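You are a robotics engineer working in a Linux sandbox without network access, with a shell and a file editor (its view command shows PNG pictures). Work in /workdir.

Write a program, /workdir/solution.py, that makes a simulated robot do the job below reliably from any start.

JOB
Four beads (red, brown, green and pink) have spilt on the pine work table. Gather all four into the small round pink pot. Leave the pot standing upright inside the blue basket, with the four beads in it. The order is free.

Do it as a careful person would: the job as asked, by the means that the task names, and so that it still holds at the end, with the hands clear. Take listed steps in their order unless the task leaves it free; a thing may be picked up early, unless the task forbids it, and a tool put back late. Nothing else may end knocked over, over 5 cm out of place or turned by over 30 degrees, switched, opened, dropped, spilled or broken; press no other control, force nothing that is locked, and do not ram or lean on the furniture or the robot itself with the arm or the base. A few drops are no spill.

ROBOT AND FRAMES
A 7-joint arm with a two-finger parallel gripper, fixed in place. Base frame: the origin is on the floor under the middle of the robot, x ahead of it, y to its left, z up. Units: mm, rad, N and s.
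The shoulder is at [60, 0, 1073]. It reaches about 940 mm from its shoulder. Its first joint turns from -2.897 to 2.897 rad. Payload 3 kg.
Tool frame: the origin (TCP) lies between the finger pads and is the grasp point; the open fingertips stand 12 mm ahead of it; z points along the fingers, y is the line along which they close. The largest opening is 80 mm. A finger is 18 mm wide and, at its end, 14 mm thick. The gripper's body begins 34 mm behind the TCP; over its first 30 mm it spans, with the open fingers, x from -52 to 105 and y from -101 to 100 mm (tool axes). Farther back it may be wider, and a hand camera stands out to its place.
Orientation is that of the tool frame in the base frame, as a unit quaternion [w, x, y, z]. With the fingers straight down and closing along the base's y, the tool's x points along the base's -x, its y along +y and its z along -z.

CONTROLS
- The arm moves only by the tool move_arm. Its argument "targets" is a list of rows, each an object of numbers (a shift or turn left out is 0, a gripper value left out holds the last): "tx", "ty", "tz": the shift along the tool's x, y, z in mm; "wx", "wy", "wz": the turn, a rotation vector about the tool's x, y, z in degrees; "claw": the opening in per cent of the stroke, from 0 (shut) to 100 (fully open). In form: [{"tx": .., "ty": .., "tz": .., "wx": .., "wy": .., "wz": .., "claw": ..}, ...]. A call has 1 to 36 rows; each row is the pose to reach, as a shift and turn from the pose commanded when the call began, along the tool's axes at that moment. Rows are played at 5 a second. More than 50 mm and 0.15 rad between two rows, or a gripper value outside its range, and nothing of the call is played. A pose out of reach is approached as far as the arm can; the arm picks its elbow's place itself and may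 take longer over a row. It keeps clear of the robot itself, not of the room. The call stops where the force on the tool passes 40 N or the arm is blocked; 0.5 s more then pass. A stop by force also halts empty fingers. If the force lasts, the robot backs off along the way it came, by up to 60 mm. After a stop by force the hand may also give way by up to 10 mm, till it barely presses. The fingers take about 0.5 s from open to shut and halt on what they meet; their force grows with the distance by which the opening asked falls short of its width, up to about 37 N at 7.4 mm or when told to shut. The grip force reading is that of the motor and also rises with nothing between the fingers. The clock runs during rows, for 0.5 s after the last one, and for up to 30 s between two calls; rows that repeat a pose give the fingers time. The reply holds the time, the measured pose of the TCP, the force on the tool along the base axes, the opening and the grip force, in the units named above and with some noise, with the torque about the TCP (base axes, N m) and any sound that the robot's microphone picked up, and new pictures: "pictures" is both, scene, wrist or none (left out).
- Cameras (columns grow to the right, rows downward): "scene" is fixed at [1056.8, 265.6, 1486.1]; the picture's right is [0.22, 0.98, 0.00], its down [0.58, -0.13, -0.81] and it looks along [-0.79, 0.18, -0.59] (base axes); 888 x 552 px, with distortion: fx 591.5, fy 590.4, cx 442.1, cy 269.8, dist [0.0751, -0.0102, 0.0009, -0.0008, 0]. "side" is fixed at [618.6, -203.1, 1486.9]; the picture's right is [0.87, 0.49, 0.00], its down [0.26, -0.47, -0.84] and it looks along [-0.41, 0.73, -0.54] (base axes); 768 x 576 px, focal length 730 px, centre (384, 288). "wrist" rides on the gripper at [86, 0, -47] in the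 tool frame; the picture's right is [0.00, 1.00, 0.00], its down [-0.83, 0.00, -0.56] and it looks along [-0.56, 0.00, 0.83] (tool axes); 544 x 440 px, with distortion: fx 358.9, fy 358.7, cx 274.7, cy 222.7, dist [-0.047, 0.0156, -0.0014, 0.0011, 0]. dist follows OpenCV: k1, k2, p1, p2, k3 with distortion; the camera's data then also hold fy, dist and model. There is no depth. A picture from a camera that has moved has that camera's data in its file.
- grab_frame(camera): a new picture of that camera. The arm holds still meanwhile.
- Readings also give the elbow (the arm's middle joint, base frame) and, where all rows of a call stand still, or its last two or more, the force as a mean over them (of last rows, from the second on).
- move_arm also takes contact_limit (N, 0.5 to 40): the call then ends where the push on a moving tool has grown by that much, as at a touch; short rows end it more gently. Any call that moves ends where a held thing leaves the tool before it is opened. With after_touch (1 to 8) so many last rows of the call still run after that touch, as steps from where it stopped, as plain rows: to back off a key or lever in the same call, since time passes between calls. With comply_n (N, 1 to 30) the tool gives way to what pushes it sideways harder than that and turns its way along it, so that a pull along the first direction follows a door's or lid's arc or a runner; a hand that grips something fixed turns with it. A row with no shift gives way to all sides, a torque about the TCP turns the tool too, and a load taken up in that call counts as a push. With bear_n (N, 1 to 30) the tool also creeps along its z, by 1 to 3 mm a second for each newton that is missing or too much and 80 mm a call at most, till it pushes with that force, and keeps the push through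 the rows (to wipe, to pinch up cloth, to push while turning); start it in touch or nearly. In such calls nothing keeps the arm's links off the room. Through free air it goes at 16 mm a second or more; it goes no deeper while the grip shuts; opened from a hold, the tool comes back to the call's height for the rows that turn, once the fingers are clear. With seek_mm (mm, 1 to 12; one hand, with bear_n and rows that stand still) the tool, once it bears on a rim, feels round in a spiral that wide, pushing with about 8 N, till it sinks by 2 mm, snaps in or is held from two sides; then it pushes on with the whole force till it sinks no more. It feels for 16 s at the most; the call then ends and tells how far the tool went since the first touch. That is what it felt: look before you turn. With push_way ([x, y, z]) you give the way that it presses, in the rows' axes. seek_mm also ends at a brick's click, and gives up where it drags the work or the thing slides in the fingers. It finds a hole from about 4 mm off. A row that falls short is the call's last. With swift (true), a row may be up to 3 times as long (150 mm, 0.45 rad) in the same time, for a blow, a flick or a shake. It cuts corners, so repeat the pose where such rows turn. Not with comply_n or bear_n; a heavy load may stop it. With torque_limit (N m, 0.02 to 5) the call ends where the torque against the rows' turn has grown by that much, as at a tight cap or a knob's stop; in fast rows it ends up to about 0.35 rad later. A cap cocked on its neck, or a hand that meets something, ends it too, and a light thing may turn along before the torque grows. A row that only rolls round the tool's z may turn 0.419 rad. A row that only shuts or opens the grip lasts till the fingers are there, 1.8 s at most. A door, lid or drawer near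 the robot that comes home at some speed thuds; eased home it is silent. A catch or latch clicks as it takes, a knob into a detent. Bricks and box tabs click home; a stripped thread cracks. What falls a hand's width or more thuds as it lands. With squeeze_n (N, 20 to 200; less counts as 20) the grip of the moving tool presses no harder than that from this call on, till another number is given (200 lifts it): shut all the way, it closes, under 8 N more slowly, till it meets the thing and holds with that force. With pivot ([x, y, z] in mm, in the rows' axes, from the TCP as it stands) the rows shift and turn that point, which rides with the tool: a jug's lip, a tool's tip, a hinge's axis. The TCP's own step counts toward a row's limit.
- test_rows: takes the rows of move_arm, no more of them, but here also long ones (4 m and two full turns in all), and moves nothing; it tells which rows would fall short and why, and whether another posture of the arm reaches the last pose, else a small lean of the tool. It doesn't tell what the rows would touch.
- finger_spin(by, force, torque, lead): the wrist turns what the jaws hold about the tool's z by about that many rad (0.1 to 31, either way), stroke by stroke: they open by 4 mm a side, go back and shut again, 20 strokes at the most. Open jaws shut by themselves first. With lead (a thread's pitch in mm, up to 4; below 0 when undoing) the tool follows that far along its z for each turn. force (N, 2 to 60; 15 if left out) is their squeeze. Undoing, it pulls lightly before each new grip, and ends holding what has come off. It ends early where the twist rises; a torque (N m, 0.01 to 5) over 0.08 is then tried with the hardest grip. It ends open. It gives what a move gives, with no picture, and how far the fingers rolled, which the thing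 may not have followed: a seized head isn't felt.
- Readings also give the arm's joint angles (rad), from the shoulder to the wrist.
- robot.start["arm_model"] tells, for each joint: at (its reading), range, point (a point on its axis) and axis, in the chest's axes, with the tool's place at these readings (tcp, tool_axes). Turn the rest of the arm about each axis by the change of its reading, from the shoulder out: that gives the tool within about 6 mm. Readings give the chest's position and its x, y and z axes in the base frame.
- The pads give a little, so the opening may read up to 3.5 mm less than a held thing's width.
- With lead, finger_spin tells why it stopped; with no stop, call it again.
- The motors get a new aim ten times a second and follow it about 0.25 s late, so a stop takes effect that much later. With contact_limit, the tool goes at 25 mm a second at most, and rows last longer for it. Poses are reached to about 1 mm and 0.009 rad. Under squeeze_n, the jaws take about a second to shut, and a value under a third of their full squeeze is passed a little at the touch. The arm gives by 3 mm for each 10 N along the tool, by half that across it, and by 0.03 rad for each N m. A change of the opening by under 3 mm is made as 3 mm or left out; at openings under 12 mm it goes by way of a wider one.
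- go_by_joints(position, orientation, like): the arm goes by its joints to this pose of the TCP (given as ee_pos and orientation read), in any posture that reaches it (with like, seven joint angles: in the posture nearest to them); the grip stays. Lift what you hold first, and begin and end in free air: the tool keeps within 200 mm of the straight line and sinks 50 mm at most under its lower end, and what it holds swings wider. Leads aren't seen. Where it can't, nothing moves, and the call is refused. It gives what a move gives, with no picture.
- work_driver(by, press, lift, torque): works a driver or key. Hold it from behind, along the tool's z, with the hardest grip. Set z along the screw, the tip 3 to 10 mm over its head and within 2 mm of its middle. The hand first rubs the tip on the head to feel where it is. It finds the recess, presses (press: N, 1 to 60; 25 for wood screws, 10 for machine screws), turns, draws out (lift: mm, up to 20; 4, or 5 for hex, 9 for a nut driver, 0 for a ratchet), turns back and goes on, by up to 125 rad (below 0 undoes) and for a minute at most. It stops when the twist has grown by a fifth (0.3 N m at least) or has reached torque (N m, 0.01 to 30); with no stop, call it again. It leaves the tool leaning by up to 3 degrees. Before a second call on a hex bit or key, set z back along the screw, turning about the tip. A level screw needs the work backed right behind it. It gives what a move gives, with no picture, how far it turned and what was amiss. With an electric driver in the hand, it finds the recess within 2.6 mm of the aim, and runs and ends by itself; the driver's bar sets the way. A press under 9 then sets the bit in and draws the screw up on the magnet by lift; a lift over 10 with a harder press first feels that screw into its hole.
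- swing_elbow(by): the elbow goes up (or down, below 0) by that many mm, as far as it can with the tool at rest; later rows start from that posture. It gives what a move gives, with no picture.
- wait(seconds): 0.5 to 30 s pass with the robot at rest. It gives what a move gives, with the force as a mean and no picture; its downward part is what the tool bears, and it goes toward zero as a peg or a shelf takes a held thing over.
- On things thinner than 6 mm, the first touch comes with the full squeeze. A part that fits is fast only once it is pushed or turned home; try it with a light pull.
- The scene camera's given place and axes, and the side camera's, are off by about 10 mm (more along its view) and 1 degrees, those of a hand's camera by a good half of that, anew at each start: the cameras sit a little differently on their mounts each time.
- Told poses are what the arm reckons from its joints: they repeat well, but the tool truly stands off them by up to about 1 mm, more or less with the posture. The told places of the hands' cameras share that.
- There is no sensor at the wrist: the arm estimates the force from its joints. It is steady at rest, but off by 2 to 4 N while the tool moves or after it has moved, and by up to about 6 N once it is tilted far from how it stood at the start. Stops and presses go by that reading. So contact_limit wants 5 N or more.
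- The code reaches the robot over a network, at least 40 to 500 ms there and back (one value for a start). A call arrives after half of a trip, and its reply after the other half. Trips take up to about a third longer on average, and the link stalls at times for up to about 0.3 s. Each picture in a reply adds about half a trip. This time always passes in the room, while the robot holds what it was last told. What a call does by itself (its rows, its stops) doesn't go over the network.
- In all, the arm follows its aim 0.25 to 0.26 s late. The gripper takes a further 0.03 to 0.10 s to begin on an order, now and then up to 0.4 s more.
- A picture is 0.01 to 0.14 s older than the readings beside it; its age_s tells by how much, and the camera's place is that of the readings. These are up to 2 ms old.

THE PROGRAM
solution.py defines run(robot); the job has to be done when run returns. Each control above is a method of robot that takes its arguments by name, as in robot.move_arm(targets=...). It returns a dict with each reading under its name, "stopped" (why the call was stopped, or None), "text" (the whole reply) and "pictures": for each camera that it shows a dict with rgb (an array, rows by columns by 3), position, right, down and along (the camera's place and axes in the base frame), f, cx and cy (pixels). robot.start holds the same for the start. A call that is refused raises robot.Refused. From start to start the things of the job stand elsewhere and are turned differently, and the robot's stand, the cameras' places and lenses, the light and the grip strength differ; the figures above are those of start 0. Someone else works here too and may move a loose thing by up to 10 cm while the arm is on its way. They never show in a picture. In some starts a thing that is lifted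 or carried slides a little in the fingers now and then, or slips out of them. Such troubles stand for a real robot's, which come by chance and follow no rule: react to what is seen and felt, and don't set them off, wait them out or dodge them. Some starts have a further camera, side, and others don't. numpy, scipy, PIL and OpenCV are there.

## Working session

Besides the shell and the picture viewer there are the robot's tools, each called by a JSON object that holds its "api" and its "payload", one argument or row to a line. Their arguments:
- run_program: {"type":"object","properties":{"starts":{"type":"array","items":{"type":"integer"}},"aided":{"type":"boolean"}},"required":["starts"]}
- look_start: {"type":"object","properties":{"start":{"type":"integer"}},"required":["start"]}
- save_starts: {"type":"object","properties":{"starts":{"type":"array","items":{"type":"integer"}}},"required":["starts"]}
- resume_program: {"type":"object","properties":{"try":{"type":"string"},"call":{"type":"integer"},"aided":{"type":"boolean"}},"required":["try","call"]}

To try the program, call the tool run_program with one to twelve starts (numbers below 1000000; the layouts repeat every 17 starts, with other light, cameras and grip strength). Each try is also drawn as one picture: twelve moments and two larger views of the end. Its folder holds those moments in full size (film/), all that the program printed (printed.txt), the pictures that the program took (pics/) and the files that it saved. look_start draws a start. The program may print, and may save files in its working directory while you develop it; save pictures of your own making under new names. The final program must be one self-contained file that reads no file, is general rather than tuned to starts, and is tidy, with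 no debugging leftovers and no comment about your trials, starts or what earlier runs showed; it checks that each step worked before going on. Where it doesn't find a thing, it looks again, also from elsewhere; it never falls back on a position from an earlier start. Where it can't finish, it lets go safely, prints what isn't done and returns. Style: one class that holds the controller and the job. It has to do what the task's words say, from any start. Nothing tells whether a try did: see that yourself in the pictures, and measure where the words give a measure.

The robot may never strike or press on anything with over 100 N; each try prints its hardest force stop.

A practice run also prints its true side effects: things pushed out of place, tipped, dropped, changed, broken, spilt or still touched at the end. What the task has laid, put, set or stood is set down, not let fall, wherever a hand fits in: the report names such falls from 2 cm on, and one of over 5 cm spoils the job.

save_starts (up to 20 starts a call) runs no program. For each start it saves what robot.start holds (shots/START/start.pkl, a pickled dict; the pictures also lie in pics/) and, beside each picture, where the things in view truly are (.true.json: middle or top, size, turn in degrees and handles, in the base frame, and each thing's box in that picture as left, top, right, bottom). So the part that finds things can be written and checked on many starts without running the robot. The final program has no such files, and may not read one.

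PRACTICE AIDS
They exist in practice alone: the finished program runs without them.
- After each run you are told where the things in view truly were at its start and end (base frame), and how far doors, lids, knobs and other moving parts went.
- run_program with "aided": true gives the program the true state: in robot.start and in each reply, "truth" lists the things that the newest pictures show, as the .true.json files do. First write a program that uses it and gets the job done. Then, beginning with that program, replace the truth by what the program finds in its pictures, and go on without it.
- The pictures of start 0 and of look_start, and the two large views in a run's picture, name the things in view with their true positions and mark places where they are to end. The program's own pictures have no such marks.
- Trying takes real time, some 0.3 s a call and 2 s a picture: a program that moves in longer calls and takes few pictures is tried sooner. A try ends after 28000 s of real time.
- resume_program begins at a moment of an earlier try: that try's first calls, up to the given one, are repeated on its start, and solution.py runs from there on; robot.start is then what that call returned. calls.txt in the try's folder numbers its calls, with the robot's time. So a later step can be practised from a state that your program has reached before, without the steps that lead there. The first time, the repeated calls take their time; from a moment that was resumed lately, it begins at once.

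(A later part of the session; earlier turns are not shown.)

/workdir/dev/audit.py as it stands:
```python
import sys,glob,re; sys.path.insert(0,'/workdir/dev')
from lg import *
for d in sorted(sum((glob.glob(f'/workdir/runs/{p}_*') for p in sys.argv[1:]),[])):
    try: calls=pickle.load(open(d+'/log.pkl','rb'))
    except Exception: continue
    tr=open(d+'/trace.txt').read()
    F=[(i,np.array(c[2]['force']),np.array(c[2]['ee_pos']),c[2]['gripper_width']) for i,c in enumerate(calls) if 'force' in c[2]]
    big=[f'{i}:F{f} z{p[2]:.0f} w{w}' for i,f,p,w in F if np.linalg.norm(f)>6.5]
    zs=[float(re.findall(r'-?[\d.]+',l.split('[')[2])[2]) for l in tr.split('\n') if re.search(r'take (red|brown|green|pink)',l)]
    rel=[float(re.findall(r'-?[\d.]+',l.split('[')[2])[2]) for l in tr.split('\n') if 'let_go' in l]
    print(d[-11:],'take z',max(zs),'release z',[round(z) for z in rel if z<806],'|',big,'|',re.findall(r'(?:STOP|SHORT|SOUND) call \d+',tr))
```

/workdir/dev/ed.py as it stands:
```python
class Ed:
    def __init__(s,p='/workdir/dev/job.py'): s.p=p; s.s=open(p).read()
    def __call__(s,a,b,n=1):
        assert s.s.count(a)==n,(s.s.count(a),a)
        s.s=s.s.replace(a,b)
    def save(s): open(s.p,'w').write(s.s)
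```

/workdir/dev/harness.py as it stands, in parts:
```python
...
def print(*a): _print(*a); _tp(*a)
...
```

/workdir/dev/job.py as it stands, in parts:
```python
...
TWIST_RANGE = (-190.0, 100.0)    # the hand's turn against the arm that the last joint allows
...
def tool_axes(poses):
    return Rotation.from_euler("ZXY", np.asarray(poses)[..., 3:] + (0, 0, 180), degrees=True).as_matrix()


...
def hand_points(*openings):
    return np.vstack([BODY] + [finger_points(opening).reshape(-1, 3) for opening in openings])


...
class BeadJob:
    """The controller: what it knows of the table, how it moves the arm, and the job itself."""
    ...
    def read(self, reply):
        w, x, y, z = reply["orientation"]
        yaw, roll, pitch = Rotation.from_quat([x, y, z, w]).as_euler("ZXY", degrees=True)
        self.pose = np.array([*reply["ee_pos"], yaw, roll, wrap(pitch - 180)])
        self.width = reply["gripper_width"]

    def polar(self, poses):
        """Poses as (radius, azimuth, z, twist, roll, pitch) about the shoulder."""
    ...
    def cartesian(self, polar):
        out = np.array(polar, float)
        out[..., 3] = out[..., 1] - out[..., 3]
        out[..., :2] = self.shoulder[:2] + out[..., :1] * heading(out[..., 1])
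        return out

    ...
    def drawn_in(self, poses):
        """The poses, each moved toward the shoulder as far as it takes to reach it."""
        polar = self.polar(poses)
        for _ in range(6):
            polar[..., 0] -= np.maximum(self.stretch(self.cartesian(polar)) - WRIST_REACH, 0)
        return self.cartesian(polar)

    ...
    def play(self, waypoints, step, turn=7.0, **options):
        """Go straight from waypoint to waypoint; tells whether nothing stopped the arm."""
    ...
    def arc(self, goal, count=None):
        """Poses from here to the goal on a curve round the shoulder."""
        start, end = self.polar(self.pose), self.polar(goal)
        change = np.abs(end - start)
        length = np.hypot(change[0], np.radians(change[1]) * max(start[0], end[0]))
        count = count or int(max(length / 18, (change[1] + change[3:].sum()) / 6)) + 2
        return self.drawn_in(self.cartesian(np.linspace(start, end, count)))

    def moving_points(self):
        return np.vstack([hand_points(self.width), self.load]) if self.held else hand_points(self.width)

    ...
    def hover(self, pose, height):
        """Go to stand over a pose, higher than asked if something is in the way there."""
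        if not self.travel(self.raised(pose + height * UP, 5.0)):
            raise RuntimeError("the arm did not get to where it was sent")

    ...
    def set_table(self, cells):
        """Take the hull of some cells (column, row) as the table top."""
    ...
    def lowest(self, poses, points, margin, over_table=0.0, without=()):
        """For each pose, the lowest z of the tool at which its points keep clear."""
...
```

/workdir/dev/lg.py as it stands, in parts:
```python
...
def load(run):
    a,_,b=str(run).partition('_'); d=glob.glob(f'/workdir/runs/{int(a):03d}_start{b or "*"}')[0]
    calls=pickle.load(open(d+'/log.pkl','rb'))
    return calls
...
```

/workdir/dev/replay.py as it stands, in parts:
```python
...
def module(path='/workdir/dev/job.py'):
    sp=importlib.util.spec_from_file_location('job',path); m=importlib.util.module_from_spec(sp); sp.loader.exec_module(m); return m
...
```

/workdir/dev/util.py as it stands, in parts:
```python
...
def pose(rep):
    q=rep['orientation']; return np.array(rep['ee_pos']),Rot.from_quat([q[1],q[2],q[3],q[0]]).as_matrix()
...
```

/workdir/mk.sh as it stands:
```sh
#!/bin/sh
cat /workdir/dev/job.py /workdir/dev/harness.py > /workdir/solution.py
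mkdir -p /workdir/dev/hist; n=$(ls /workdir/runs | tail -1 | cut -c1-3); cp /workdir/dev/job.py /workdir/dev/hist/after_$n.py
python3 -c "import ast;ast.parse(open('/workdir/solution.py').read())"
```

```bash
cd /workdir && python3 - <<'E'
import sys,glob; sys.path.insert(0,'dev')
from lg import *
np.set_printoptions(precision=2)
def az(c): p=c[2]['ee_pos']; return np.arctan2(p[1],p[0]-60)
calls=load('24_81'); last=None
for i,c in enumerate(calls):
    if c[0]=='move_arm' and i<=76:
        q=np.array(c[2]['joint angles'])
        if last is None or np.abs(q-last)[:3].max()>0.25: print(i,q,np.array(c[2]['ee_pos']).round(),'q1-az',round(q[0]-az(c),2)); last=q
for d in sorted(glob.glob('runs/01[2-9]*')+glob.glob('runs/02[04]*')):
    try: calls=pickle.load(open(d+'/log.pkl','rb'))
    except Exception: continue
    cs=[(i,c) for i,c in enumerate(calls) if 'joint angles' in c[2]]
    off=np.array([c[2]['joint angles'][0]-az(c) for i,c in cs]); q3=np.array([c[2]['joint angles'][2] for i,c in cs]); z=np.array([c[2]['ee_pos'][2] for i,c in cs])
    if np.abs(q3).max()>1.0: print(d[5:],'max|q1-az|',np.abs(off).max().round(2),'max|q3|',np.abs(q3).max(),'calls with |q3|>1:',[i for (i,c),q in zip(cs,q3) if abs(q)>1][:14])
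E
```

```text
1 [ 0.81 -0.32  0.03  2.4   0.01  1.05  0.82] [ 358.  327. 1074.] q1-az -0.03
5 [ 1.11 -0.33  0.12  2.48 -0.14  1.2  -0.67] [ 217.  357. 1041.] q1-az -0.05
7 [ 1.1  -0.01  0.11  2.16 -0.53  0.92 -1.6 ] [ 311.  502. 1064.] q1-az -0.01
8 [ 0.85  0.29  0.22  1.9  -0.15  0.35 -3.04] [ 414.  627. 1083.] q1-az -0.21
10 [ 0.96  0.71 -0.2   1.07 -0.29  1.25 -1.78] [ 630.  523. 1085.] q1-az 0.22
13 [ 0.85  0.52 -0.53  1.4   0.24  1.44 -0.14] [ 658.  287. 1070.] q1-az 0.4
15 [ 0.8   0.46 -0.28  1.59  0.01  1.12 -1.54] [ 640.  349. 1018.] q1-az 0.26
16 [ 0.61  0.49  0.02  1.68 -0.03  0.89 -2.96] [616. 407. 966.] q1-az -0.02
18 [ 1.07  0.41 -0.33  1.89 -0.43  0.69 -1.7 ] [567. 433. 963.] q1-az 0.37
19 [ 1.32  0.69 -0.46  1.49 -0.42  1.4  -0.98] [521. 452. 958.] q1-az 0.54
24 [ 1.52  0.46 -0.81  1.92  0.41  0.94  1.26] [499. 434. 959.] q1-az 0.74
26 [ 1.47  0.47 -0.51  1.49  0.73  1.44  1.15] [ 298.  624. 1074.] q1-az 0.26
28 [ 0.78  0.85 -0.69  1.44  1.04  1.35  0.91] [702. 278. 901.] q1-az 0.38
32 [ 1.09  1.01 -0.81  1.54  0.84  0.97  1.07] [685. 307. 817.] q1-az 0.64
46 [ 0.93  1.15 -0.55  0.76  0.2   1.75 -0.65] [630. 406. 902.] q1-az 0.31
51 [ 0.67  1.19 -0.17  0.88  0.01  0.93 -2.36] [755. 434. 818.] q1-az 0.11
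57 [ 1.    0.64 -0.31  1.96 -0.1   0.34 -2.28] [572. 415. 824.] q1-az 0.32
63 [ 1.38  0.45 -0.66  2.2  -0.44  0.2  -1.97] [526. 413. 900.] q1-az 0.65
65 [ 2.21 -0.36 -1.15  2.75 -1.28  0.87 -0.84] [276. 317. 901.] q1-az 1.24
69 [ 2.66 -0.54 -1.97  2.63 -1.09  0.57 -1.14] [310. 309. 816.] q1-az 1.77
72 [ 2.65 -0.85 -2.02  2.56 -1.44  0.74 -0.95] [309. 310. 774.] q1-az 1.76
75 [ 2.86 -1.18 -1.96  1.79 -1.24  1.13 -2.32] [548. 407. 822.] q1-az 2.16
012_start36 max|q1-az| 1.1 max|q3| 1.14 calls with |q3|>1: [109, 112, 113]
012_start39 max|q1-az| 2.83 max|q3| 2.69 calls with |q3|>1: [86, 89, 90, 91, 93, 94, 95, 97, 98, 99, 100, 101, 104, 105]
012_start40 max|q1-az| 1.32 max|q3| 1.52 calls with |q3|>1: [49, 52, 102]
012_start44 max|q1-az| 1.56 max|q3| 1.358 calls with |q3|>1: [78, 80, 83, 97, 99, 103, 106]
012_start45 max|q1-az| 1.1 max|q3| 1.066 calls with |q3|>1: [24, 26, 35]
013_start40 max|q1-az| 1.33 max|q3| 1.524 calls with |q3|>1: [49, 52, 66, 68, 71, 79, 81, 82, 83, 84, 91, 97, 99, 100]
013_start45 max|q1-az| 0.97 max|q3| 1.026 calls with |q3|>1: [24]
013_start47 max|q1-az| 0.93 max|q3| 1.077 calls with |q3|>1: [24]
013_start49 max|q1-az| 1.83 max|q3| 1.756 calls with |q3|>1: [119, 120, 121, 122, 123, 124, 125, 126, 130, 133, 134, 136, 137, 138]
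013_start67 max|q1-az| 1.21 max|q3| 1.152 calls with |q3|>1: [102, 104, 108, 111]
014_start10 max|q1-az| 1.49 max|q3| 1.363 calls with |q3|>1: [97, 115, 120, 123]
015_start14 max|q1-az| 1.15 max|q3| 1.196 calls with |q3|>1: [24]
016_start4 max|q1-az| 0.87 max|q3| 1.098 calls with |q3|>1: [24]
016_start9 max|q1-az| 1.08 max|q3| 1.243 calls with |q3|>1: [24, 28, 31, 32]
017_start11 max|q1-az| 1.18 max|q3| 1.246 calls with |q3|>1: [24, 118, 135, 138]
017_start12 max|q1-az| 1.08 max|q3| 1.122 calls with |q3|>1: [68, 71]
017_start6 max|q1-az| 2.01 max|q3| 2.063 calls with |q3|>1: [24, 46, 49, 81, 83, 86, 94, 96, 97, 98, 99, 124, 183, 184]
018_start23 max|q1-az| 1.6 max|q3| 1.613 calls with |q3|>1: [49, 52, 84, 86, 89, 94, 96, 99, 112, 147, 153, 154, 157, 158]
019_start23 max|q1-az| 1.61 max|q3| 1.597 calls with |q3|>1: [49, 52, 66, 68, 71, 79, 81, 82, 83, 84, 85, 91, 123, 126]
019_start74 max|q1-az| 1.57 max|q3| 1.607 calls with |q3|>1: [49, 52, 66, 68, 71, 84, 86, 89, 97, 102, 123, 126]
020_start77 max|q1-az| 1.18 max|q3| 1.272 calls with |q3|>1: [24, 28, 31, 32, 65, 68]
024_start81 max|q1-az| 2.17 max|q3| 2.04 calls with |q3|>1: [65, 68, 69, 71, 72, 73, 75, 77, 78, 79, 80, 81, 83, 86]
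024_start91 max|q1-az| 1.56 max|q3| 1.405 calls with |q3|>1: [49, 52, 60, 65, 68, 71, 78, 80, 81, 82, 83, 84, 86, 88]
024_start97 max|q1-az| 1.04 max|q3| 1.103 calls with |q3|>1: [24]
```

```bash
cd /workdir && cp dev/job.py dev/hist/before_posture.py && python3 - <<'E'
import sys; sys.path.insert(0,'dev')
from ed import Ed
rep=Ed()
rep('''        self.width = reply["gripper_width"]
''','''        self.width, self.joints = reply["gripper_width"], reply["joint angles"]
''')
rep('''TWIST_RANGE = (-190.0, 100.0)    # the hand's turn against the arm that the last joint allows
''','''TWIST_RANGE = (-190.0, 100.0)    # the hand's turn against the arm that the last joint allows
SHOULDER_SWING = 70.0            # how far the first joint may point away from the hand
''')
a=rep.s.index('    def travel(self, goal):'); b=rep.s.index('    def hover(self, pose, height):')
rep.s=rep.s[:a]+'''    def pass_over(self, goal):
        """Go to a pose over whatever is on the way, a load slowly and low; tells whether the arm got there."""
        path, points = self.arc(goal), self.moving_points()
        if self.held:
            floor = self.lowest(path, points, 18.0 if self.held == "pot" else 7.0, over_table=14.0)
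        else:
            floor = np.maximum(self.lowest(path, points, 25.0, over_table=35.0), path[:, 2])
        apart = np.abs(np.arange(len(path))[:, None] - np.arange(len(path)))
        path[:, 2] = (floor - 25.0 * np.maximum(apart - 1, 0)).max(1)
        path = self.drawn_in(path)
        if self.held:
            return self.play([path[0], *path, path[-1], goal], 20.0)
        return self.play([path[0], *path[:-1:2], path[-1], path[-1], goal], 45.0)

    def straighten_arm(self):
        """Go up into free air, and there bring the elbow back into line between the shoulder and the hand."""
        radius, azimuth, z, twist = self.polar(self.pose)[:4]
        twist = np.clip(twist, *TWIST_RANGE)
        if self.pass_over(self.cartesian([np.clip(radius, 450, 550), azimuth, max(z, self.table_z + 260), twist, 0, 0])):
            x, y, z, w = Rotation.from_matrix(tool_axes(self.pose)).as_quat().tolist()
            like = [float(angle) for angle in (np.radians(azimuth), 0, 0, self.joints[3], 0, 0.9, np.radians(twist))]
            with suppress(self.robot.Refused):
                self.read(self.robot.go_by_joints(position=self.pose[:3].tolist(), orientation=[w, x, y, z], like=like))

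    def travel(self, goal):
        """Go to a pose, and if the hand is empty, in a sound posture; tells whether the arm got there."""
        arrived = self.pass_over(goal)
        if not self.held and abs(np.degrees(self.joints[0]) - self.polar(self.pose)[1]) > SHOULDER_SWING:
            self.straighten_arm()
            arrived = self.pass_over(goal)
        if not arrived:
            self.failed.append(goal)
        return arrived

'''+rep.s[b:]
rep('''from itertools import product
''','''from contextlib import suppress
from itertools import product
''')
rep.save()
E
awk 'length>120{print FILENAME": "FNR": "length}' dev/job.py
cat dev/job.py > solution.py && cat >> solution.py <<'E'

def run(robot):
    np.set_printoptions(precision=2,suppress=True,linewidth=200)
    class L:
        Refused=robot.Refused; start=robot.start
        def __getattr__(s,n):
            def call(**k):
                try: r=getattr(robot,n)(**k)
                except Exception as e: print(n,'refused',e); raise
                print(n,r['time'],np.array(r['ee_pos']),np.array(r['joint angles']),r['stopped'],[l for l in r['text'].split('\n') if 'short' in l or 'joints' in l and 'allow' not in l]); return r
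            return call
    j=BeadJob(L()); j.table_z=760.; j.set_table(np.array([[380,450],[700,450],[700,700],[380,700]])); j.solid[:]=False
    j.places={'pot':np.array([562,414,760,0.]),'basket':np.array([279,632,760,-8.])}; j.pine=np.zeros(3)
    print(j.travel(np.array([530,397,900,126,0,30.])))
E
```

```text
dev/job.py: 329: 121
```

{"api": "resume_program", "payload": {
  "try": "024_start81",
  "call": 99
}}

```text
start 81: the program ran to its end; ended at 217 s after 4 calls; force stops 0; side effects: none; picture: runs/025_start81/film.png
truly, at the start (base frame, mm): big bead middle [686.0, 307.0, 768.0], turned -147.0 degrees; bead pot middle [562.0, 414.0, 780.0], turned 97.0 degrees; big bead middle [755.0, 435.0, 768.0], turned 29.0 degrees; big bead middle [310.0, 310.0, 768.0], turned -53.0 degrees; big bead middle [477.0, 312.0, 768.0], turned 32.0 degrees; blue basket top [279.0, 632.0, 764.0], turned -8.0 degrees; card box middle [460.0, 580.0, 770.0], turned -52.0 degrees; plastic basket middle [279.0, 632.0, 812.0], turned -8.0 degrees; black charger middle [578.0, 573.0, 771.0], turned -70.0 degrees
truly, at the end (base frame, mm): big bead middle [541.0, 432.0, 773.0], turned -142.0 degrees; bead pot middle [562.0, 414.0, 780.0], turned 97.0 degrees; big bead middle [574.0, 415.0, 772.0], turned 40.0 degrees; big bead middle [549.0, 406.0, 772.0], turned -3.0 degrees; big bead middle [561.0, 429.0, 772.0], turned -89.0 degrees; blue basket top [279.0, 632.0, 764.0], turned -8.0 degrees; black charger middle [578.0, 573.0, 771.0], turned -70.0 degrees; card box middle [460.0, 580.0, 770.0], turned -52.0 degrees; ballpoint pen middle [658.0, 588.0, 764.0], turned -40.0 degrees; orange toy trigger middle [575.0, 713.0, 775.0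], slid to -0.0 (shut 0.0, open 5.0); bubble blower toy middle [581.0, 733.0, 776.0], turned 80.0 degrees; red stapler arm middle [808.0, 584.0, 792.0], turned to -0.0 degrees (shut 0.0, open 6.0); stapler middle [805.0, 585.0, 772.0], turned -25.0 degrees; plastic basket middle [279.0, 632.0, 812.0], turned -8.0 degrees; ballpoint pen middle [690.0, 710.0, 764.0], turned -97.0 degrees; grey remote swing button middle [787.0, 716.0, 779.0], slid to -0.0 (shut 0.0, open 2.0)
truly, parts that move: orange toy trigger slides from 0 (shut) to 5 (open) mm: -0 at the start, -0 to -0 on the way, -0 at the end; red stapler arm turns from 0 (shut) to 6 (open) degrees: -0 at the start, -0 to -0 on the way, -0 at the end; grey remote swing button slides from 0 (shut) to 2 (open) mm: -0 at the start, -0 to -0 on the way, -0 at the end; grey remote mode button slides from 0 (shut) to 2 (open) mm: -0 at the start, -0 to -0 on the way, -0 at the end; grey remote timer button slides from 0 (shut) to 2 (open) mm: -0 at the start, -0 to -0 on the way, -0 at the end
move_arm 206.9 [555.4 422.4 855. ] [ 2.86 -1.62 -1.54  1.67 -1.65  1.69 -0.29] None ['out of reach, approached as far as the arm can: row 5 (row 5: joint 1 at its end (1 is at the shoulder); short by 5.0 mm and 0.07 rad)']
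move_arm 209.5 [ 478.   355.7 1019.4] [ 2.56 -1.4  -1.31  2.03 -1.31  1.72 -0.18] None []
go_by_joints 213.4 [ 477.6  355.2 1019.5] [ 0.87  0.05 -0.16  2.15  0.01  0.93 -0.98] None []
move_arm 217.2 [530.  397.6 900.2] [ 0.97  0.49 -0.17  1.87 -0.54  0.97 -1.03] None []
True
```

```bash
cd /workdir && python3 - <<'E'
import sys; sys.path.insert(0,'dev')
from ed import Ed
rep=Ed()
rep('''        twist = np.clip(twist, *TWIST_RANGE)
        if self.pass_over(self.cartesian([np.clip(radius, 450, 550), azimuth, max(z, self.table_z + 260), twist, 0, 0])):
''','''        radius, z, twist = np.clip(radius, 450, 550), max(z, self.table_z + 260), np.clip(twist, *TWIST_RANGE)
        if self.pass_over(self.cartesian([radius, azimuth, z, twist, 0, 0])):
''')
rep('''            x, y, z, w = Rotation.from_matrix(tool_axes(self.pose)).as_quat().tolist()
''','''            turn = np.roll(Rotation.from_matrix(tool_axes(self.pose)).as_quat(), 1).tolist()
''')
rep('orientation=[w, x, y, z], like=like','orientation=turn, like=like')
rep.save()
E
./mk.sh; awk 'length>120{print FILENAME": "FNR": "length}' dev/job.py; python3 - <<'E'
# forward kinematics along a straight joint path, for the lowest point of the hand
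import sys; sys.path.insert(0,'dev')
from replay import *
from scipy.spatial.transform import Rotation as R
m=module(); s=load('24_81')[0][2]; A=s['arm_model']; C=np.array(s['chest position'])
def fk(q):
    p=np.array(A['tcp'],float); ax=np.array(A['tool_axes'],float).T
    for k in reversed(range(7)):
        r=R.from_rotvec(np.array(A['axis'][k])*(q[k]-A['at'][k])).as_matrix(); o=np.array(A['point'][k]); p=r@(p-o)+o; ax=r@ax
    return p+C,ax
a=np.array([2.56,-1.4,-1.31,2.03,-1.31,1.72,-0.18]); b=np.array([0.87,0.05,-0.16,2.15,0.01,0.93,-0.98])
for t in np.linspace(0,1,6):
    p,ax=fk(a+(b-a)*t); print(p.round(),'lowest',(m.hand_points(30)@ax.T+p)[:,2].min().round())
E
```

```text
[ 479.  355. 1021.] lowest 1009.0
[ 494.  285. 1174.] lowest 1156.0
[ 458.  274. 1257.] lowest 1236.0
[ 432.  312. 1251.] lowest 1230.0
[ 444.  353. 1161.] lowest 1143.0
[ 475.  357. 1019.] lowest 1007.0
```

View /workdir/runs/025_start81/film.png

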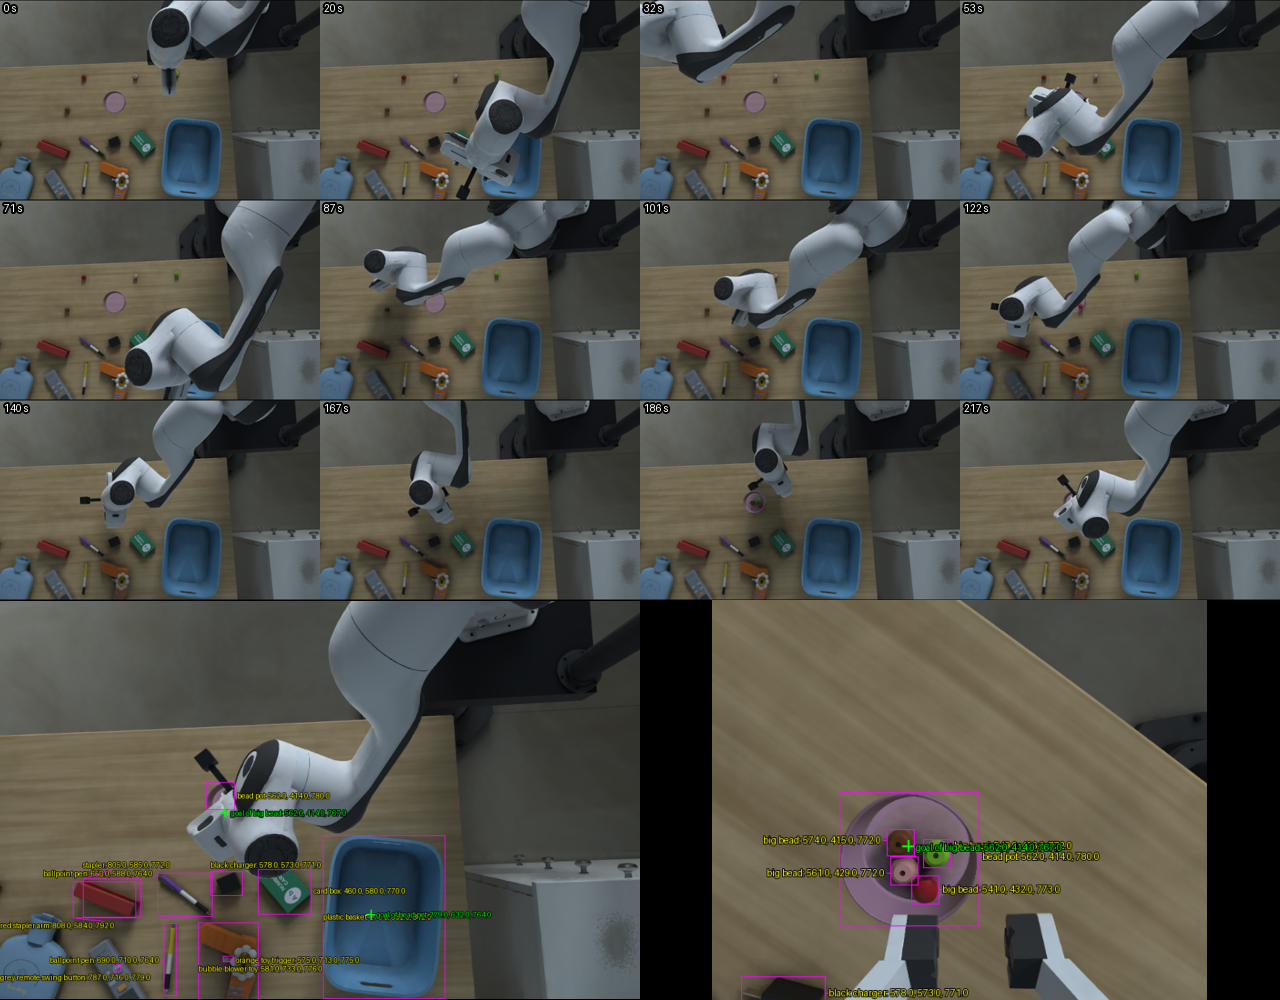

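{"api": "run_program", "payload": {
  "starts": [81,107,108,111,112,113,115,117,118,125]
}}

```text
start 81: the program ran to its end; ended at 270 s after 131 calls; force stops 0; side effects: none; picture: runs/026_start81/film.png
truly, at the start (base frame, mm): big bead middle [686.0, 307.0, 768.0], turned -147.0 degrees; bead pot middle [562.0, 414.0, 780.0], turned 97.0 degrees; big bead middle [755.0, 435.0, 768.0], turned 29.0 degrees; big bead middle [310.0, 310.0, 768.0], turned -53.0 degrees; big bead middle [477.0, 312.0, 768.0], turned 32.0 degrees; blue basket top [279.0, 632.0, 764.0], turned -8.0 degrees; card box middle [460.0, 580.0, 770.0], turned -52.0 degrees; plastic basket middle [279.0, 632.0, 812.0], turned -8.0 degrees; black charger middle [578.0, 573.0, 771.0], turned -70.0 degrees
truly, at the end (base frame, mm): big bead middle [280.0, 696.0, 777.0], turned 162.0 degrees; bead pot middle [289.0, 674.0, 784.0], turned 55.0 degrees; big bead middle [299.0, 664.0, 776.0], turned -8.0 degrees; big bead middle [277.0, 670.0, 776.0], turned 151.0 degrees; big bead middle [294.0, 683.0, 776.0], turned 21.0 degrees; blue basket top [279.0, 632.0, 764.0], turned -8.0 degrees; plastic basket middle [279.0, 632.0, 812.0], turned -8.0 degrees; card box middle [460.0, 580.0, 770.0], turned -52.0 degrees; bubble blower toy middle [581.0, 733.0, 776.0], turned 80.0 degrees; orange toy trigger middle [575.0, 713.0, 775.0], slid to -0.0 (shut 0.0, open 5.0); black charger middle [578.0, 573.0, 771.0], turned -70.0 degrees; large cable plug middle [497.0, 867.0, 763.0], turned -5.0 degrees; charging cable middle [458.0, 917.0, 762.0]; small cable plug middle [457.0, 924.0, 763.0], turned 50.0 degrees; ballpoint pen middle [658.0, 588.0, 764.0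], turned -40.0 degrees; ballpoint pen middle [690.0, 710.0, 764.0], turned -97.0 degrees
truly, parts that move: orange toy trigger slides from 0 (shut) to 5 (open) mm: -0 at the start, -0 to -0 on the way, -0 at the end; red stapler arm turns from 0 (shut) to 6 (open) degrees: -0 at the start, -0 to -0 on the way, -0 at the end; grey remote swing button slides from 0 (shut) to 2 (open) mm: -0 at the start, -0 to -0 on the way, -0 at the end; grey remote mode button slides from 0 (shut) to 2 (open) mm: -0 at the start, -0 to -0 on the way, -0 at the end; grey remote timer button slides from 0 (shut) to 2 (open) mm: -0 at the start, -0 to -0 on the way, -0 at the end; blue pencil case lid turns from 0 (shut) to 170 (open) degrees: -0 at the start, -0 to -0 on the way, -0 at the end
Done: the pot is in the basket with its four beads.

start 107: the program ran to its end; ended at 344 s after 146 calls; force stops 0; side effects: none; picture: runs/026_start107/film.png
truly, at the start (base frame, mm): big bead middle [475.0, 329.0, 768.0], turned 60.0 degrees; bead pot middle [736.0, 438.0, 780.0], turned -101.0 degrees; big bead middle [548.0, 361.0, 768.0], turned 41.0 degrees; big bead middle [183.0, 431.0, 768.0], turned -10.0 degrees; big bead middle [299.0, 261.0, 768.0], turned 5.0 degrees; blue basket top [268.0, 766.0, 764.0], turned 23.0 degrees; card box middle [510.0, 580.0, 770.0], turned -52.0 degrees
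truly, at the end (base frame, mm): big bead middle [255.0, 799.0, 777.0], turned 93.0 degrees; bead pot middle [244.0, 797.0, 784.0], turned -62.0 degrees; big bead middle [273.0, 797.0, 777.0], turned 88.0 degrees; big bead middle [238.0, 790.0, 776.0], turned 30.0 degrees; big bead middle [250.0, 817.0, 776.0], turned 177.0 degrees; blue basket top [268.0, 766.0, 764.0], turned 23.0 degrees; plastic basket middle [268.0, 766.0, 812.0], turned 23.0 degrees; cleaning bowl middle [-70.0, 902.0, 891.0], turned -90.0 degrees; small cable plug middle [507.0, 924.0, 763.0], turned 50.0 degrees; charging cable middle [508.0, 917.0, 762.0]; large cable plug middle [547.0, 867.0, 763.0], turned -5.0 degrees; card box middle [510.0, 580.0, 770.0], turned -52.0 degrees
truly, parts that move: red stapler arm turns from 0 (shut) to 6 (open) degrees: -0 at the start, -0 to -0 on the way, -0 at the end; grey remote mode button slides from 0 (shut) to 2 (open) mm: -0 at the start, -0 to -0 on the way, -0 at the end; grey remote swing button slides from 0 (shut) to 2 (open) mm: -0 at the start, -0 to -0 on the way, -0 at the end; orange toy trigger slides from 0 (shut) to 5 (open) mm: -0 at the start, -0 to -0 on the way, -0 at the end; grey remote timer button slides from 0 (shut) to 2 (open) mm: -0 at the start, -0 to -0 on the way, -0 at the end; grey remote power button slides from 0 (shut) to 2 (open) mm: -0 at the start, -0 to -0 on the way, -0 at the end; blue pencil case lid turns from 0 (shut) to 170 (open) degrees: -0 at the start, -0 to -0 on the way, -0 at the end
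Setback: the red bead slipped out of the fingers.
Done: the pot is in the basket with its four beads.

start 108: the program ran to its end; ended at 432 s after 171 calls; force stops 0; side effects: none; picture: runs/026_start108/film.png
truly, at the start (base frame, mm): big bead middle [672.0, 459.0, 768.0], turned 40.0 degrees; bead pot middle [562.0, 372.0, 780.0], turned 133.0 degrees; big bead middle [359.0, 362.0, 768.0], turned -4.0 degrees; big bead middle [327.0, 499.0, 768.0], turned -66.0 degrees; big bead middle [458.0, 493.0, 768.0], turned 85.0 degrees; blue basket top [180.0, 899.0, 764.0], turned -32.0 degrees
truly, at the end (base frame, mm): big bead middle [179.0, 866.0, 776.0], turned 53.0 degrees; bead pot middle [166.0, 859.0, 784.0], turned 133.0 degrees; big bead middle [151.0, 854.0, 776.0], turned 165.0 degrees; big bead middle [158.0, 872.0, 776.0], turned 1.0 degrees; big bead middle [169.0, 848.0, 776.0], turned -145.0 degrees; blue basket top [183.0, 897.0, 764.0], turned -32.0 degrees; plastic basket middle [183.0, 897.0, 812.0], turned -32.0 degrees; cleaning bowl middle [-170.0, 952.0, 891.0], turned -90.0 degrees; small cable plug middle [407.0, 974.0, 763.0], turned 50.0 degrees; charging cable middle [408.0, 967.0, 762.0]; large cable plug middle [447.0, 917.0, 763.0], turned -5.0 degrees; card box middle [410.0, 630.0, 770.0], turned -52.0 degrees; bubble blower toy middle [531.0, 783.0, 776.0], turned 80.0 degrees; orange toy trigger middle [525.0, 763.0, 775.0], slid to -0.0 (shut 0.0, open 5.0)
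truly, parts that move: orange toy trigger slides from 0 (shut) to 5 (open) mm: -0 at the start, -0 to -0 on the way, -0 at the end; red stapler arm turns from 0 (shut) to 6 (open) degrees: -0 at the start, -0 to -0 on the way, -0 at the end; grey remote mode button slides from 0 (shut) to 2 (open) mm: -0 at the start, -0 to -0 on the way, -0 at the end; grey remote swing button slides from 0 (shut) to 2 (open) mm: -0 at the start, -0 to -0 on the way, -0 at the end
Done: the pot is in the basket with its four beads.

start 111: the program ran to its end; ended at 295 s after 130 calls; force stops 0; side effects: none; picture: runs/026_start111/film.png
truly, at the start (base frame, mm): big bead middle [438.0, 259.0, 768.0], turned -69.0 degrees; bead pot middle [680.0, 432.0, 780.0], turned -86.0 degrees; big bead middle [636.0, 360.0, 768.0], turned -51.0 degrees; big bead middle [213.0, 371.0, 768.0], turned 108.0 degrees; big bead middle [516.0, 482.0, 768.0], turned -102.0 degrees; blue basket top [224.0, 686.0, 764.0], turned -154.0 degrees
truly, at the end (base frame, mm): big bead middle [257.0, 640.0, 776.0], turned -7.0 degrees; bead pot middle [242.0, 647.0, 784.0], turned -27.0 degrees; big bead middle [227.0, 649.0, 776.0], turned -99.0 degrees; big bead middle [248.0, 658.0, 776.0], turned 163.0 degrees; big bead middle [238.0, 634.0, 776.0], turned 53.0 degrees; blue basket top [224.0, 686.0, 764.0], turned -154.0 degrees; plastic basket middle [224.0, 686.0, 812.0], turned -154.0 degrees; card box middle [460.0, 580.0, 770.0], turned -52.0 degrees; bubble blower toy middle [581.0, 733.0, 776.0], turned 80.0 degrees; black charger middle [578.0, 573.0, 771.0], turned -70.0 degrees; orange toy trigger middle [575.0, 713.0, 775.0], slid to -0.0 (shut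 0.0, open 5.0); large cable plug middle [497.0, 867.0, 763.0], turned -5.0 degrees
truly, parts that move: orange toy trigger slides from 0 (shut) to 5 (open) mm: -0 at the start, -0 to -0 on the way, -0 at the end; red stapler arm turns from 0 (shut) to 6 (open) degrees: -0 at the start, -0 to -0 on the way, -0 at the end; grey remote mode button slides from 0 (shut) to 2 (open) mm: -0 at the start, -0 to -0 on the way, -0 at the end; grey remote swing button slides from 0 (shut) to 2 (open) mm: -0 at the start, -0 to -0 on the way, -0 at the end
Done: the pot is in the basket with its four beads.

start 112: the program ran to its end; ended at 300 s after 124 calls; force stops 0; side effects: none; picture: runs/026_start112/film.png
truly, at the start (base frame, mm): big bead middle [626.0, 15.0, 768.0], turned -90.0 degrees; bead pot middle [548.0, -115.0, 780.0], turned 59.0 degrees; big bead middle [718.0, -67.0, 768.0], turned 178.0 degrees; big bead middle [432.0, 4.0, 768.0], turned -19.0 degrees; big bead middle [472.0, 194.0, 768.0], turned -159.0 degrees; blue basket top [665.0, 346.0, 764.0], turned 130.0 degrees; plastic basket middle [665.0, 346.0, 812.0], turned 130.0 degrees; card box middle [735.0, 85.0, 770.0], turned -97.0 degrees
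truly, at the end (base frame, mm): big bead middle [626.0, 304.0, 777.0], turned 15.0 degrees; bead pot middle [637.0, 316.0, 784.0], turned 92.0 degrees; big bead middle [661.0, 315.0, 777.0], turned -98.0 degrees; big bead middle [630.0, 329.0, 776.0], turned 9.0 degrees; big bead middle [644.0, 306.0, 776.0], turned 176.0 degrees; blue basket top [665.0, 346.0, 764.0], turned 130.0 degrees; plastic basket middle [665.0, 346.0, 812.0], turned 130.0 degrees; card box middle [735.0, 85.0, 770.0], turned -97.0 degrees; cleaning bowl middle [553.0, 723.0, 891.0], turned -135.0 degrees; large cable plug middle [964.0, 261.0, 763.0], turned -50.0 degrees; bubble blower toy middle [929.0, 108.0, 776.0], turned 35.0 degrees; charging cable middle [973.0, 324.0, 762.0]; small cable plug middle [976.0, 331.0, 763.0], turned 5.0 degrees
truly, parts that move: orange toy trigger slides from 0 (shut) to 5 (open) mm: -0 at the start, -0 to -0 on the way, -0 at the end; red stapler arm turns from 0 (shut) to 6 (open) degrees: -0 at the start, -0 to -0 on the way, -0 at the end; grey remote swing button slides from 0 (shut) to 2 (open) mm: -0 at the start, -0 to -0 on the way, -0 at the end; grey remote mode button slides from 0 (shut) to 2 (open) mm: -0 at the start, -0 to -0 on the way, -0 at the end
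Done: the pot is in the basket with its four beads.

start 113: the program ran to its end; ended at 380 s after 165 calls; force stops 0; side effects: none; picture: runs/026_start113/film.png
truly, at the start (base frame, mm): big bead middle [656.0, 418.0, 768.0], turned -110.0 degrees; bead pot middle [519.0, 376.0, 780.0], turned -24.0 degrees; big bead middle [489.0, 502.0, 768.0], turned -171.0 degrees; big bead middle [316.0, 347.0, 768.0], turned -162.0 degrees; big bead middle [331.0, 486.0, 768.0], turned -2.0 degrees; blue basket top [297.0, 828.0, 764.0], turned 144.0 degrees
truly, at the end (base frame, mm): big bead middle [297.0, 791.0, 777.0], turned -87.0 degrees; bead pot middle [272.0, 791.0, 784.0], turned -23.0 degrees; big bead middle [255.0, 771.0, 776.0], turned 160.0 degrees; big bead middle [265.0, 801.0, 776.0], turned -106.0 degrees; big bead middle [273.0, 778.0, 776.0], turned -36.0 degrees; blue basket top [298.0, 825.0, 764.0], turned 144.0 degrees; plastic basket middle [298.0, 825.0, 812.0], turned 144.0 degrees; cleaning bowl middle [-70.0, 902.0, 891.0], turned -90.0 degrees; small cable plug middle [507.0, 924.0, 763.0], turned 50.0 degrees; charging cable middle [508.0, 917.0, 762.0]; large cable plug middle [547.0, 867.0, 763.0], turned -5.0 degrees; card box middle [510.0, 580.0, 770.0], turned -52.0 degrees; bubble blower toy middle [631.0, 733.0, 776.0], turned 80.0 degrees; orange toy trigger middle [625.0, 713.0, 775.0], slid to -0.0 (shut 0.0, open 5.0)
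truly, parts that move: orange toy trigger slides from 0 (shut) to 5 (open) mm: -0 at the start, -0 to -0 on the way, -0 at the end; red stapler arm turns from 0 (shut) to 6 (open) degrees: -0 at the start, -0 to -0 on the way, -0 at the end; grey remote mode button slides from 0 (shut) to 2 (open) mm: -0 at the start, -0 to -0 on the way, -0 at the end; grey remote swing button slides from 0 (shut) to 2 (open) mm: -0 at the start, -0 to -0 on the way, -0 at the end
Done: the pot is in the basket with its four beads.

start 115: the program ran to its end; ended at 321 s after 133 calls; force stops 0; side effects: none; picture: runs/026_start115/film.png
truly, at the start (base frame, mm): big bead middle [686.0, 307.0, 768.0], turned -147.0 degrees; bead pot middle [562.0, 414.0, 780.0], turned 97.0 degrees; big bead middle [755.0, 435.0, 768.0], turned 29.0 degrees; big bead middle [310.0, 310.0, 768.0], turned -53.0 degrees; big bead middle [477.0, 312.0, 768.0], turned 32.0 degrees; blue basket top [279.0, 632.0, 764.0], turned -8.0 degrees
truly, at the end (base frame, mm): big bead middle [269.0, 679.0, 776.0], turned -128.0 degrees; bead pot middle [279.0, 673.0, 784.0], turned 73.0 degrees; big bead middle [284.0, 662.0, 776.0], turned -20.0 degrees; big bead middle [263.0, 663.0, 776.0], turned -173.0 degrees; big bead middle [289.0, 681.0, 776.0], turned 26.0 degrees; blue basket top [279.0, 632.0, 764.0], turned -8.0 degrees; plastic basket middle [279.0, 632.0, 812.0], turned -8.0 degrees; card box middle [460.0, 580.0, 770.0], turned -52.0 degrees; bubble blower toy middle [581.0, 733.0, 776.0], turned 80.0 degrees; large cable plug middle [497.0, 867.0, 763.0], turned -5.0 degrees; orange toy trigger middle [575.0, 713.0, 775.0], slid to -0.0 (shut 0.0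, open 5.0); charging cable middle [458.0, 917.0, 762.0]; black charger middle [578.0, 573.0, 771.0], turned -70.0 degrees
truly, parts that move: orange toy trigger slides from 0 (shut) to 5 (open) mm: -0 at the start, -0 to -0 on the way, -0 at the end; red stapler arm turns from 0 (shut) to 6 (open) degrees: -0 at the start, -0 to -0 on the way, -0 at the end; grey remote power button slides from 0 (shut) to 2 (open) mm: -0 at the start, -0 to -0 on the way, -0 at the end; grey remote swing button slides from 0 (shut) to 2 (open) mm: -0 at the start, -0 to -0 on the way, -0 at the end; grey remote mode button slides from 0 (shut) to 2 (open) mm: -0 at the start, -0 to -0 on the way, -0 at the end
Done: the pot is in the basket with its four beads.

start 117: the program ran to its end; ended at 312 s after 156 calls; force stops 0; side effects: none; picture: runs/026_start117/film.png
truly, at the start (base frame, mm): big bead middle [573.0, 371.0, 768.0], turned 126.0 degrees; bead pot middle [195.0, 434.0, 780.0], turned -127.0 degrees; big bead middle [458.0, 300.0, 768.0], turned -3.0 degrees; big bead middle [495.0, 275.0, 768.0], turned 154.0 degrees; big bead middle [331.0, 340.0, 768.0], turned 148.0 degrees; blue basket top [178.0, 749.0, 764.0], turned -56.0 degrees; card box middle [410.0, 580.0, 770.0], turned -52.0 degrees; black charger middle [528.0, 573.0, 771.0], turned -70.0 degrees; ballpoint pen middle [609.0, 588.0, 764.0], turned -40.0 degrees
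truly, at the end (base frame, mm): big bead middle [150.0, 750.0, 777.0], turned 171.0 degrees; bead pot middle [148.0, 726.0, 784.0], turned 150.0 degrees; big bead middle [133.0, 719.0, 776.0], turned 81.0 degrees; big bead middle [161.0, 720.0, 776.0], turned 59.0 degrees; big bead middle [147.0, 731.0, 776.0], turned -155.0 degrees; blue basket top [180.0, 753.0, 764.0], turned -58.0 degrees; plastic basket middle [180.0, 753.0, 812.0], turned -58.0 degrees; cleaning bowl middle [-170.0, 902.0, 891.0], turned -90.0 degrees; card box middle [410.0, 580.0, 770.0], turned -52.0 degrees; small cable plug middle [407.0, 924.0, 763.0], turned 50.0 degrees; charging cable middle [408.0, 917.0, 762.0]; large cable plug middle [447.0, 867.0, 763.0], turned -5.0 degrees
truly, parts that move: orange toy trigger slides from 0 (shut) to 5 (open) mm: -0 at the start, -0 to -0 on the way, -0 at the end; blue pencil case lid turns from 0 (shut) to 170 (open) degrees: -0 at the start, -0 to -0 on the way, -0 at the end; red stapler arm turns from 0 (shut) to 6 (open) degrees: -0 at the start, -0 to -0 on the way, -0 at the end; grey remote swing button slides from 0 (shut) to 2 (open) mm: -0 at the start, -0 to -0 on the way, -0 at the end; grey remote mode button slides from 0 (shut) to 2 (open) mm: -0 at the start, -0 to -0 on the way, -0 at the end
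Done: the pot is in the basket with its four beads.

start 118: the program ran to its end; ended at 289 s after 126 calls; force stops 0; side effects: none; picture: runs/026_start118/film.png
truly, at the start (base frame, mm): big bead middle [751.0, 469.0, 768.0], turned -155.0 degrees; bead pot middle [422.0, 442.0, 780.0], turned -48.0 degrees; big bead middle [518.0, 306.0, 768.0], turned 8.0 degrees; big bead middle [262.0, 481.0, 768.0], turned 8.0 degrees; big bead middle [235.0, 323.0, 768.0], turned -144.0 degrees; blue basket top [247.0, 675.0, 764.0], turned 7.0 degrees
truly, at the end (base frame, mm): big bead middle [242.0, 643.0, 776.0], turned 178.0 degrees; bead pot middle [258.0, 639.0, 784.0], turned -88.0 degrees; big bead middle [281.0, 635.0, 777.0], turned -96.0 degrees; big bead middle [251.0, 620.0, 776.0], turned -17.0 degrees; big bead middle [264.0, 646.0, 776.0], turned 160.0 degrees; blue basket top [247.0, 675.0, 764.0], turned 7.0 degrees; plastic basket middle [247.0, 675.0, 812.0], turned 7.0 degrees; card box middle [460.0, 580.0, 770.0], turned -52.0 degrees; bubble blower toy middle [581.0, 733.0, 776.0], turned 80.0 degrees; black charger middle [578.0, 573.0, 771.0], turned -70.0 degrees; orange toy trigger middle [575.0, 713.0, 775.0], slid to -0.0 (shut 0.0, open 5.0)
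truly, parts that move: orange toy trigger slides from 0 (shut) to 5 (open) mm: -0 at the start, -0 to -0 on the way, -0 at the end; red stapler arm turns from 0 (shut) to 6 (open) degrees: -0 at the start, -0 to -0 on the way, -0 at the end; grey remote swing button slides from 0 (shut) to 2 (open) mm: -0 at the start, -0 to -0 on the way, -0 at the end
Done: the pot is in the basket with its four beads.

start 125: the program ran to its end; ended at 373 s after 163 calls; force stops 0; side effects: none; picture: runs/026_start125/film.png
truly, at the start (base frame, mm): big bead middle [672.0, 459.0, 768.0], turned 40.0 degrees; bead pot middle [562.0, 372.0, 780.0], turned 133.0 degrees; big bead middle [359.0, 362.0, 768.0], turned -4.0 degrees; big bead middle [327.0, 499.0, 768.0], turned -66.0 degrees; big bead middle [458.0, 493.0, 768.0], turned 85.0 degrees; blue basket top [180.0, 899.0, 764.0], turned -32.0 degrees; card box middle [410.0, 630.0, 770.0], turned -52.0 degrees; black charger middle [528.0, 623.0, 771.0], turned -70.0 degrees
truly, at the end (base frame, mm): big bead middle [191.0, 955.0, 777.0], turned 177.0 degrees; bead pot middle [193.0, 931.0, 784.0], turned -165.0 degrees; big bead middle [201.0, 917.0, 776.0], turned -96.0 degrees; big bead middle [178.0, 930.0, 776.0], turned 50.0 degrees; big bead middle [197.0, 936.0, 776.0], turned 131.0 degrees; blue basket top [180.0, 895.0, 764.0], turned -31.0 degrees; plastic basket middle [180.0, 895.0, 812.0], turned -31.0 degrees; small cable plug middle [407.0, 974.0, 763.0], turned 50.0 degrees; charging cable middle [408.0, 967.0, 762.0]; large cable plug middle [447.0, 917.0, 763.0], turned -5.0 degrees; cleaning bowl middle [-170.0, 952.0, 891.0], turned -90.0 degrees; card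 box middle [410.0, 630.0, 770.0], turned -52.0 degrees; bubble blower toy middle [531.0, 783.0, 776.0], turned 80.0 degrees; orange toy trigger middle [525.0, 763.0, 775.0], slid to -0.0 (shut 0.0, open 5.0)
truly, parts that move: orange toy trigger slides from 0 (shut) to 5 (open) mm: -0 at the start, -0 to -0 on the way, -0 at the end; red stapler arm turns from 0 (shut) to 6 (open) degrees: -0 at the start, -0 to -0 on the way, -0 at the end; grey remote swing button slides from 0 (shut) to 2 (open) mm: -0 at the start, -0 to -0 on the way, -0 at the end; grey remote mode button slides from 0 (shut) to 2 (open) mm: -0 at the start, -0 to -0 on the way, -0 at the end
Done: the pot is in the basket with its four beads.
```

```bash
cd /workdir && python3 dev/audit.py 026 2>&1 | tail -60; wc -l dev/job.py solution.py
```

```text
26_start107 take z 775.2 release z [796, 784, 790, 797, 797, 793] | [] | ['STOP call 40']
26_start108 take z 773.9 release z [784, 783, 793, 794, 795] | [] | ['SHORT call 54']
26_start111 take z 775.1 release z [784, 784, 795, 797, 797] | [] | []
26_start112 take z 774.3 release z [784, 784, 794, 795, 792] | [] | []
26_start113 take z 776.6 release z [783, 787, 789, 794, 793] | [] | []
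26_start115 take z 775.8 release z [784, 784, 796, 794, 797] | [] | []
26_start117 take z 774.5 release z [784, 784, 792, 794, 793] | [] | []
26_start118 take z 775.7 release z [784, 784, 794, 795, 793] | [] | []
26_start125 take z 774.5 release z [784, 784, 794, 795, 793] | [] | ['SHORT call 50']
026_start81 take z 774.9 release z [783, 783, 794, 794, 794] | [] | []
  1191 dev/job.py
  1236 solution.py
  2427 total
```

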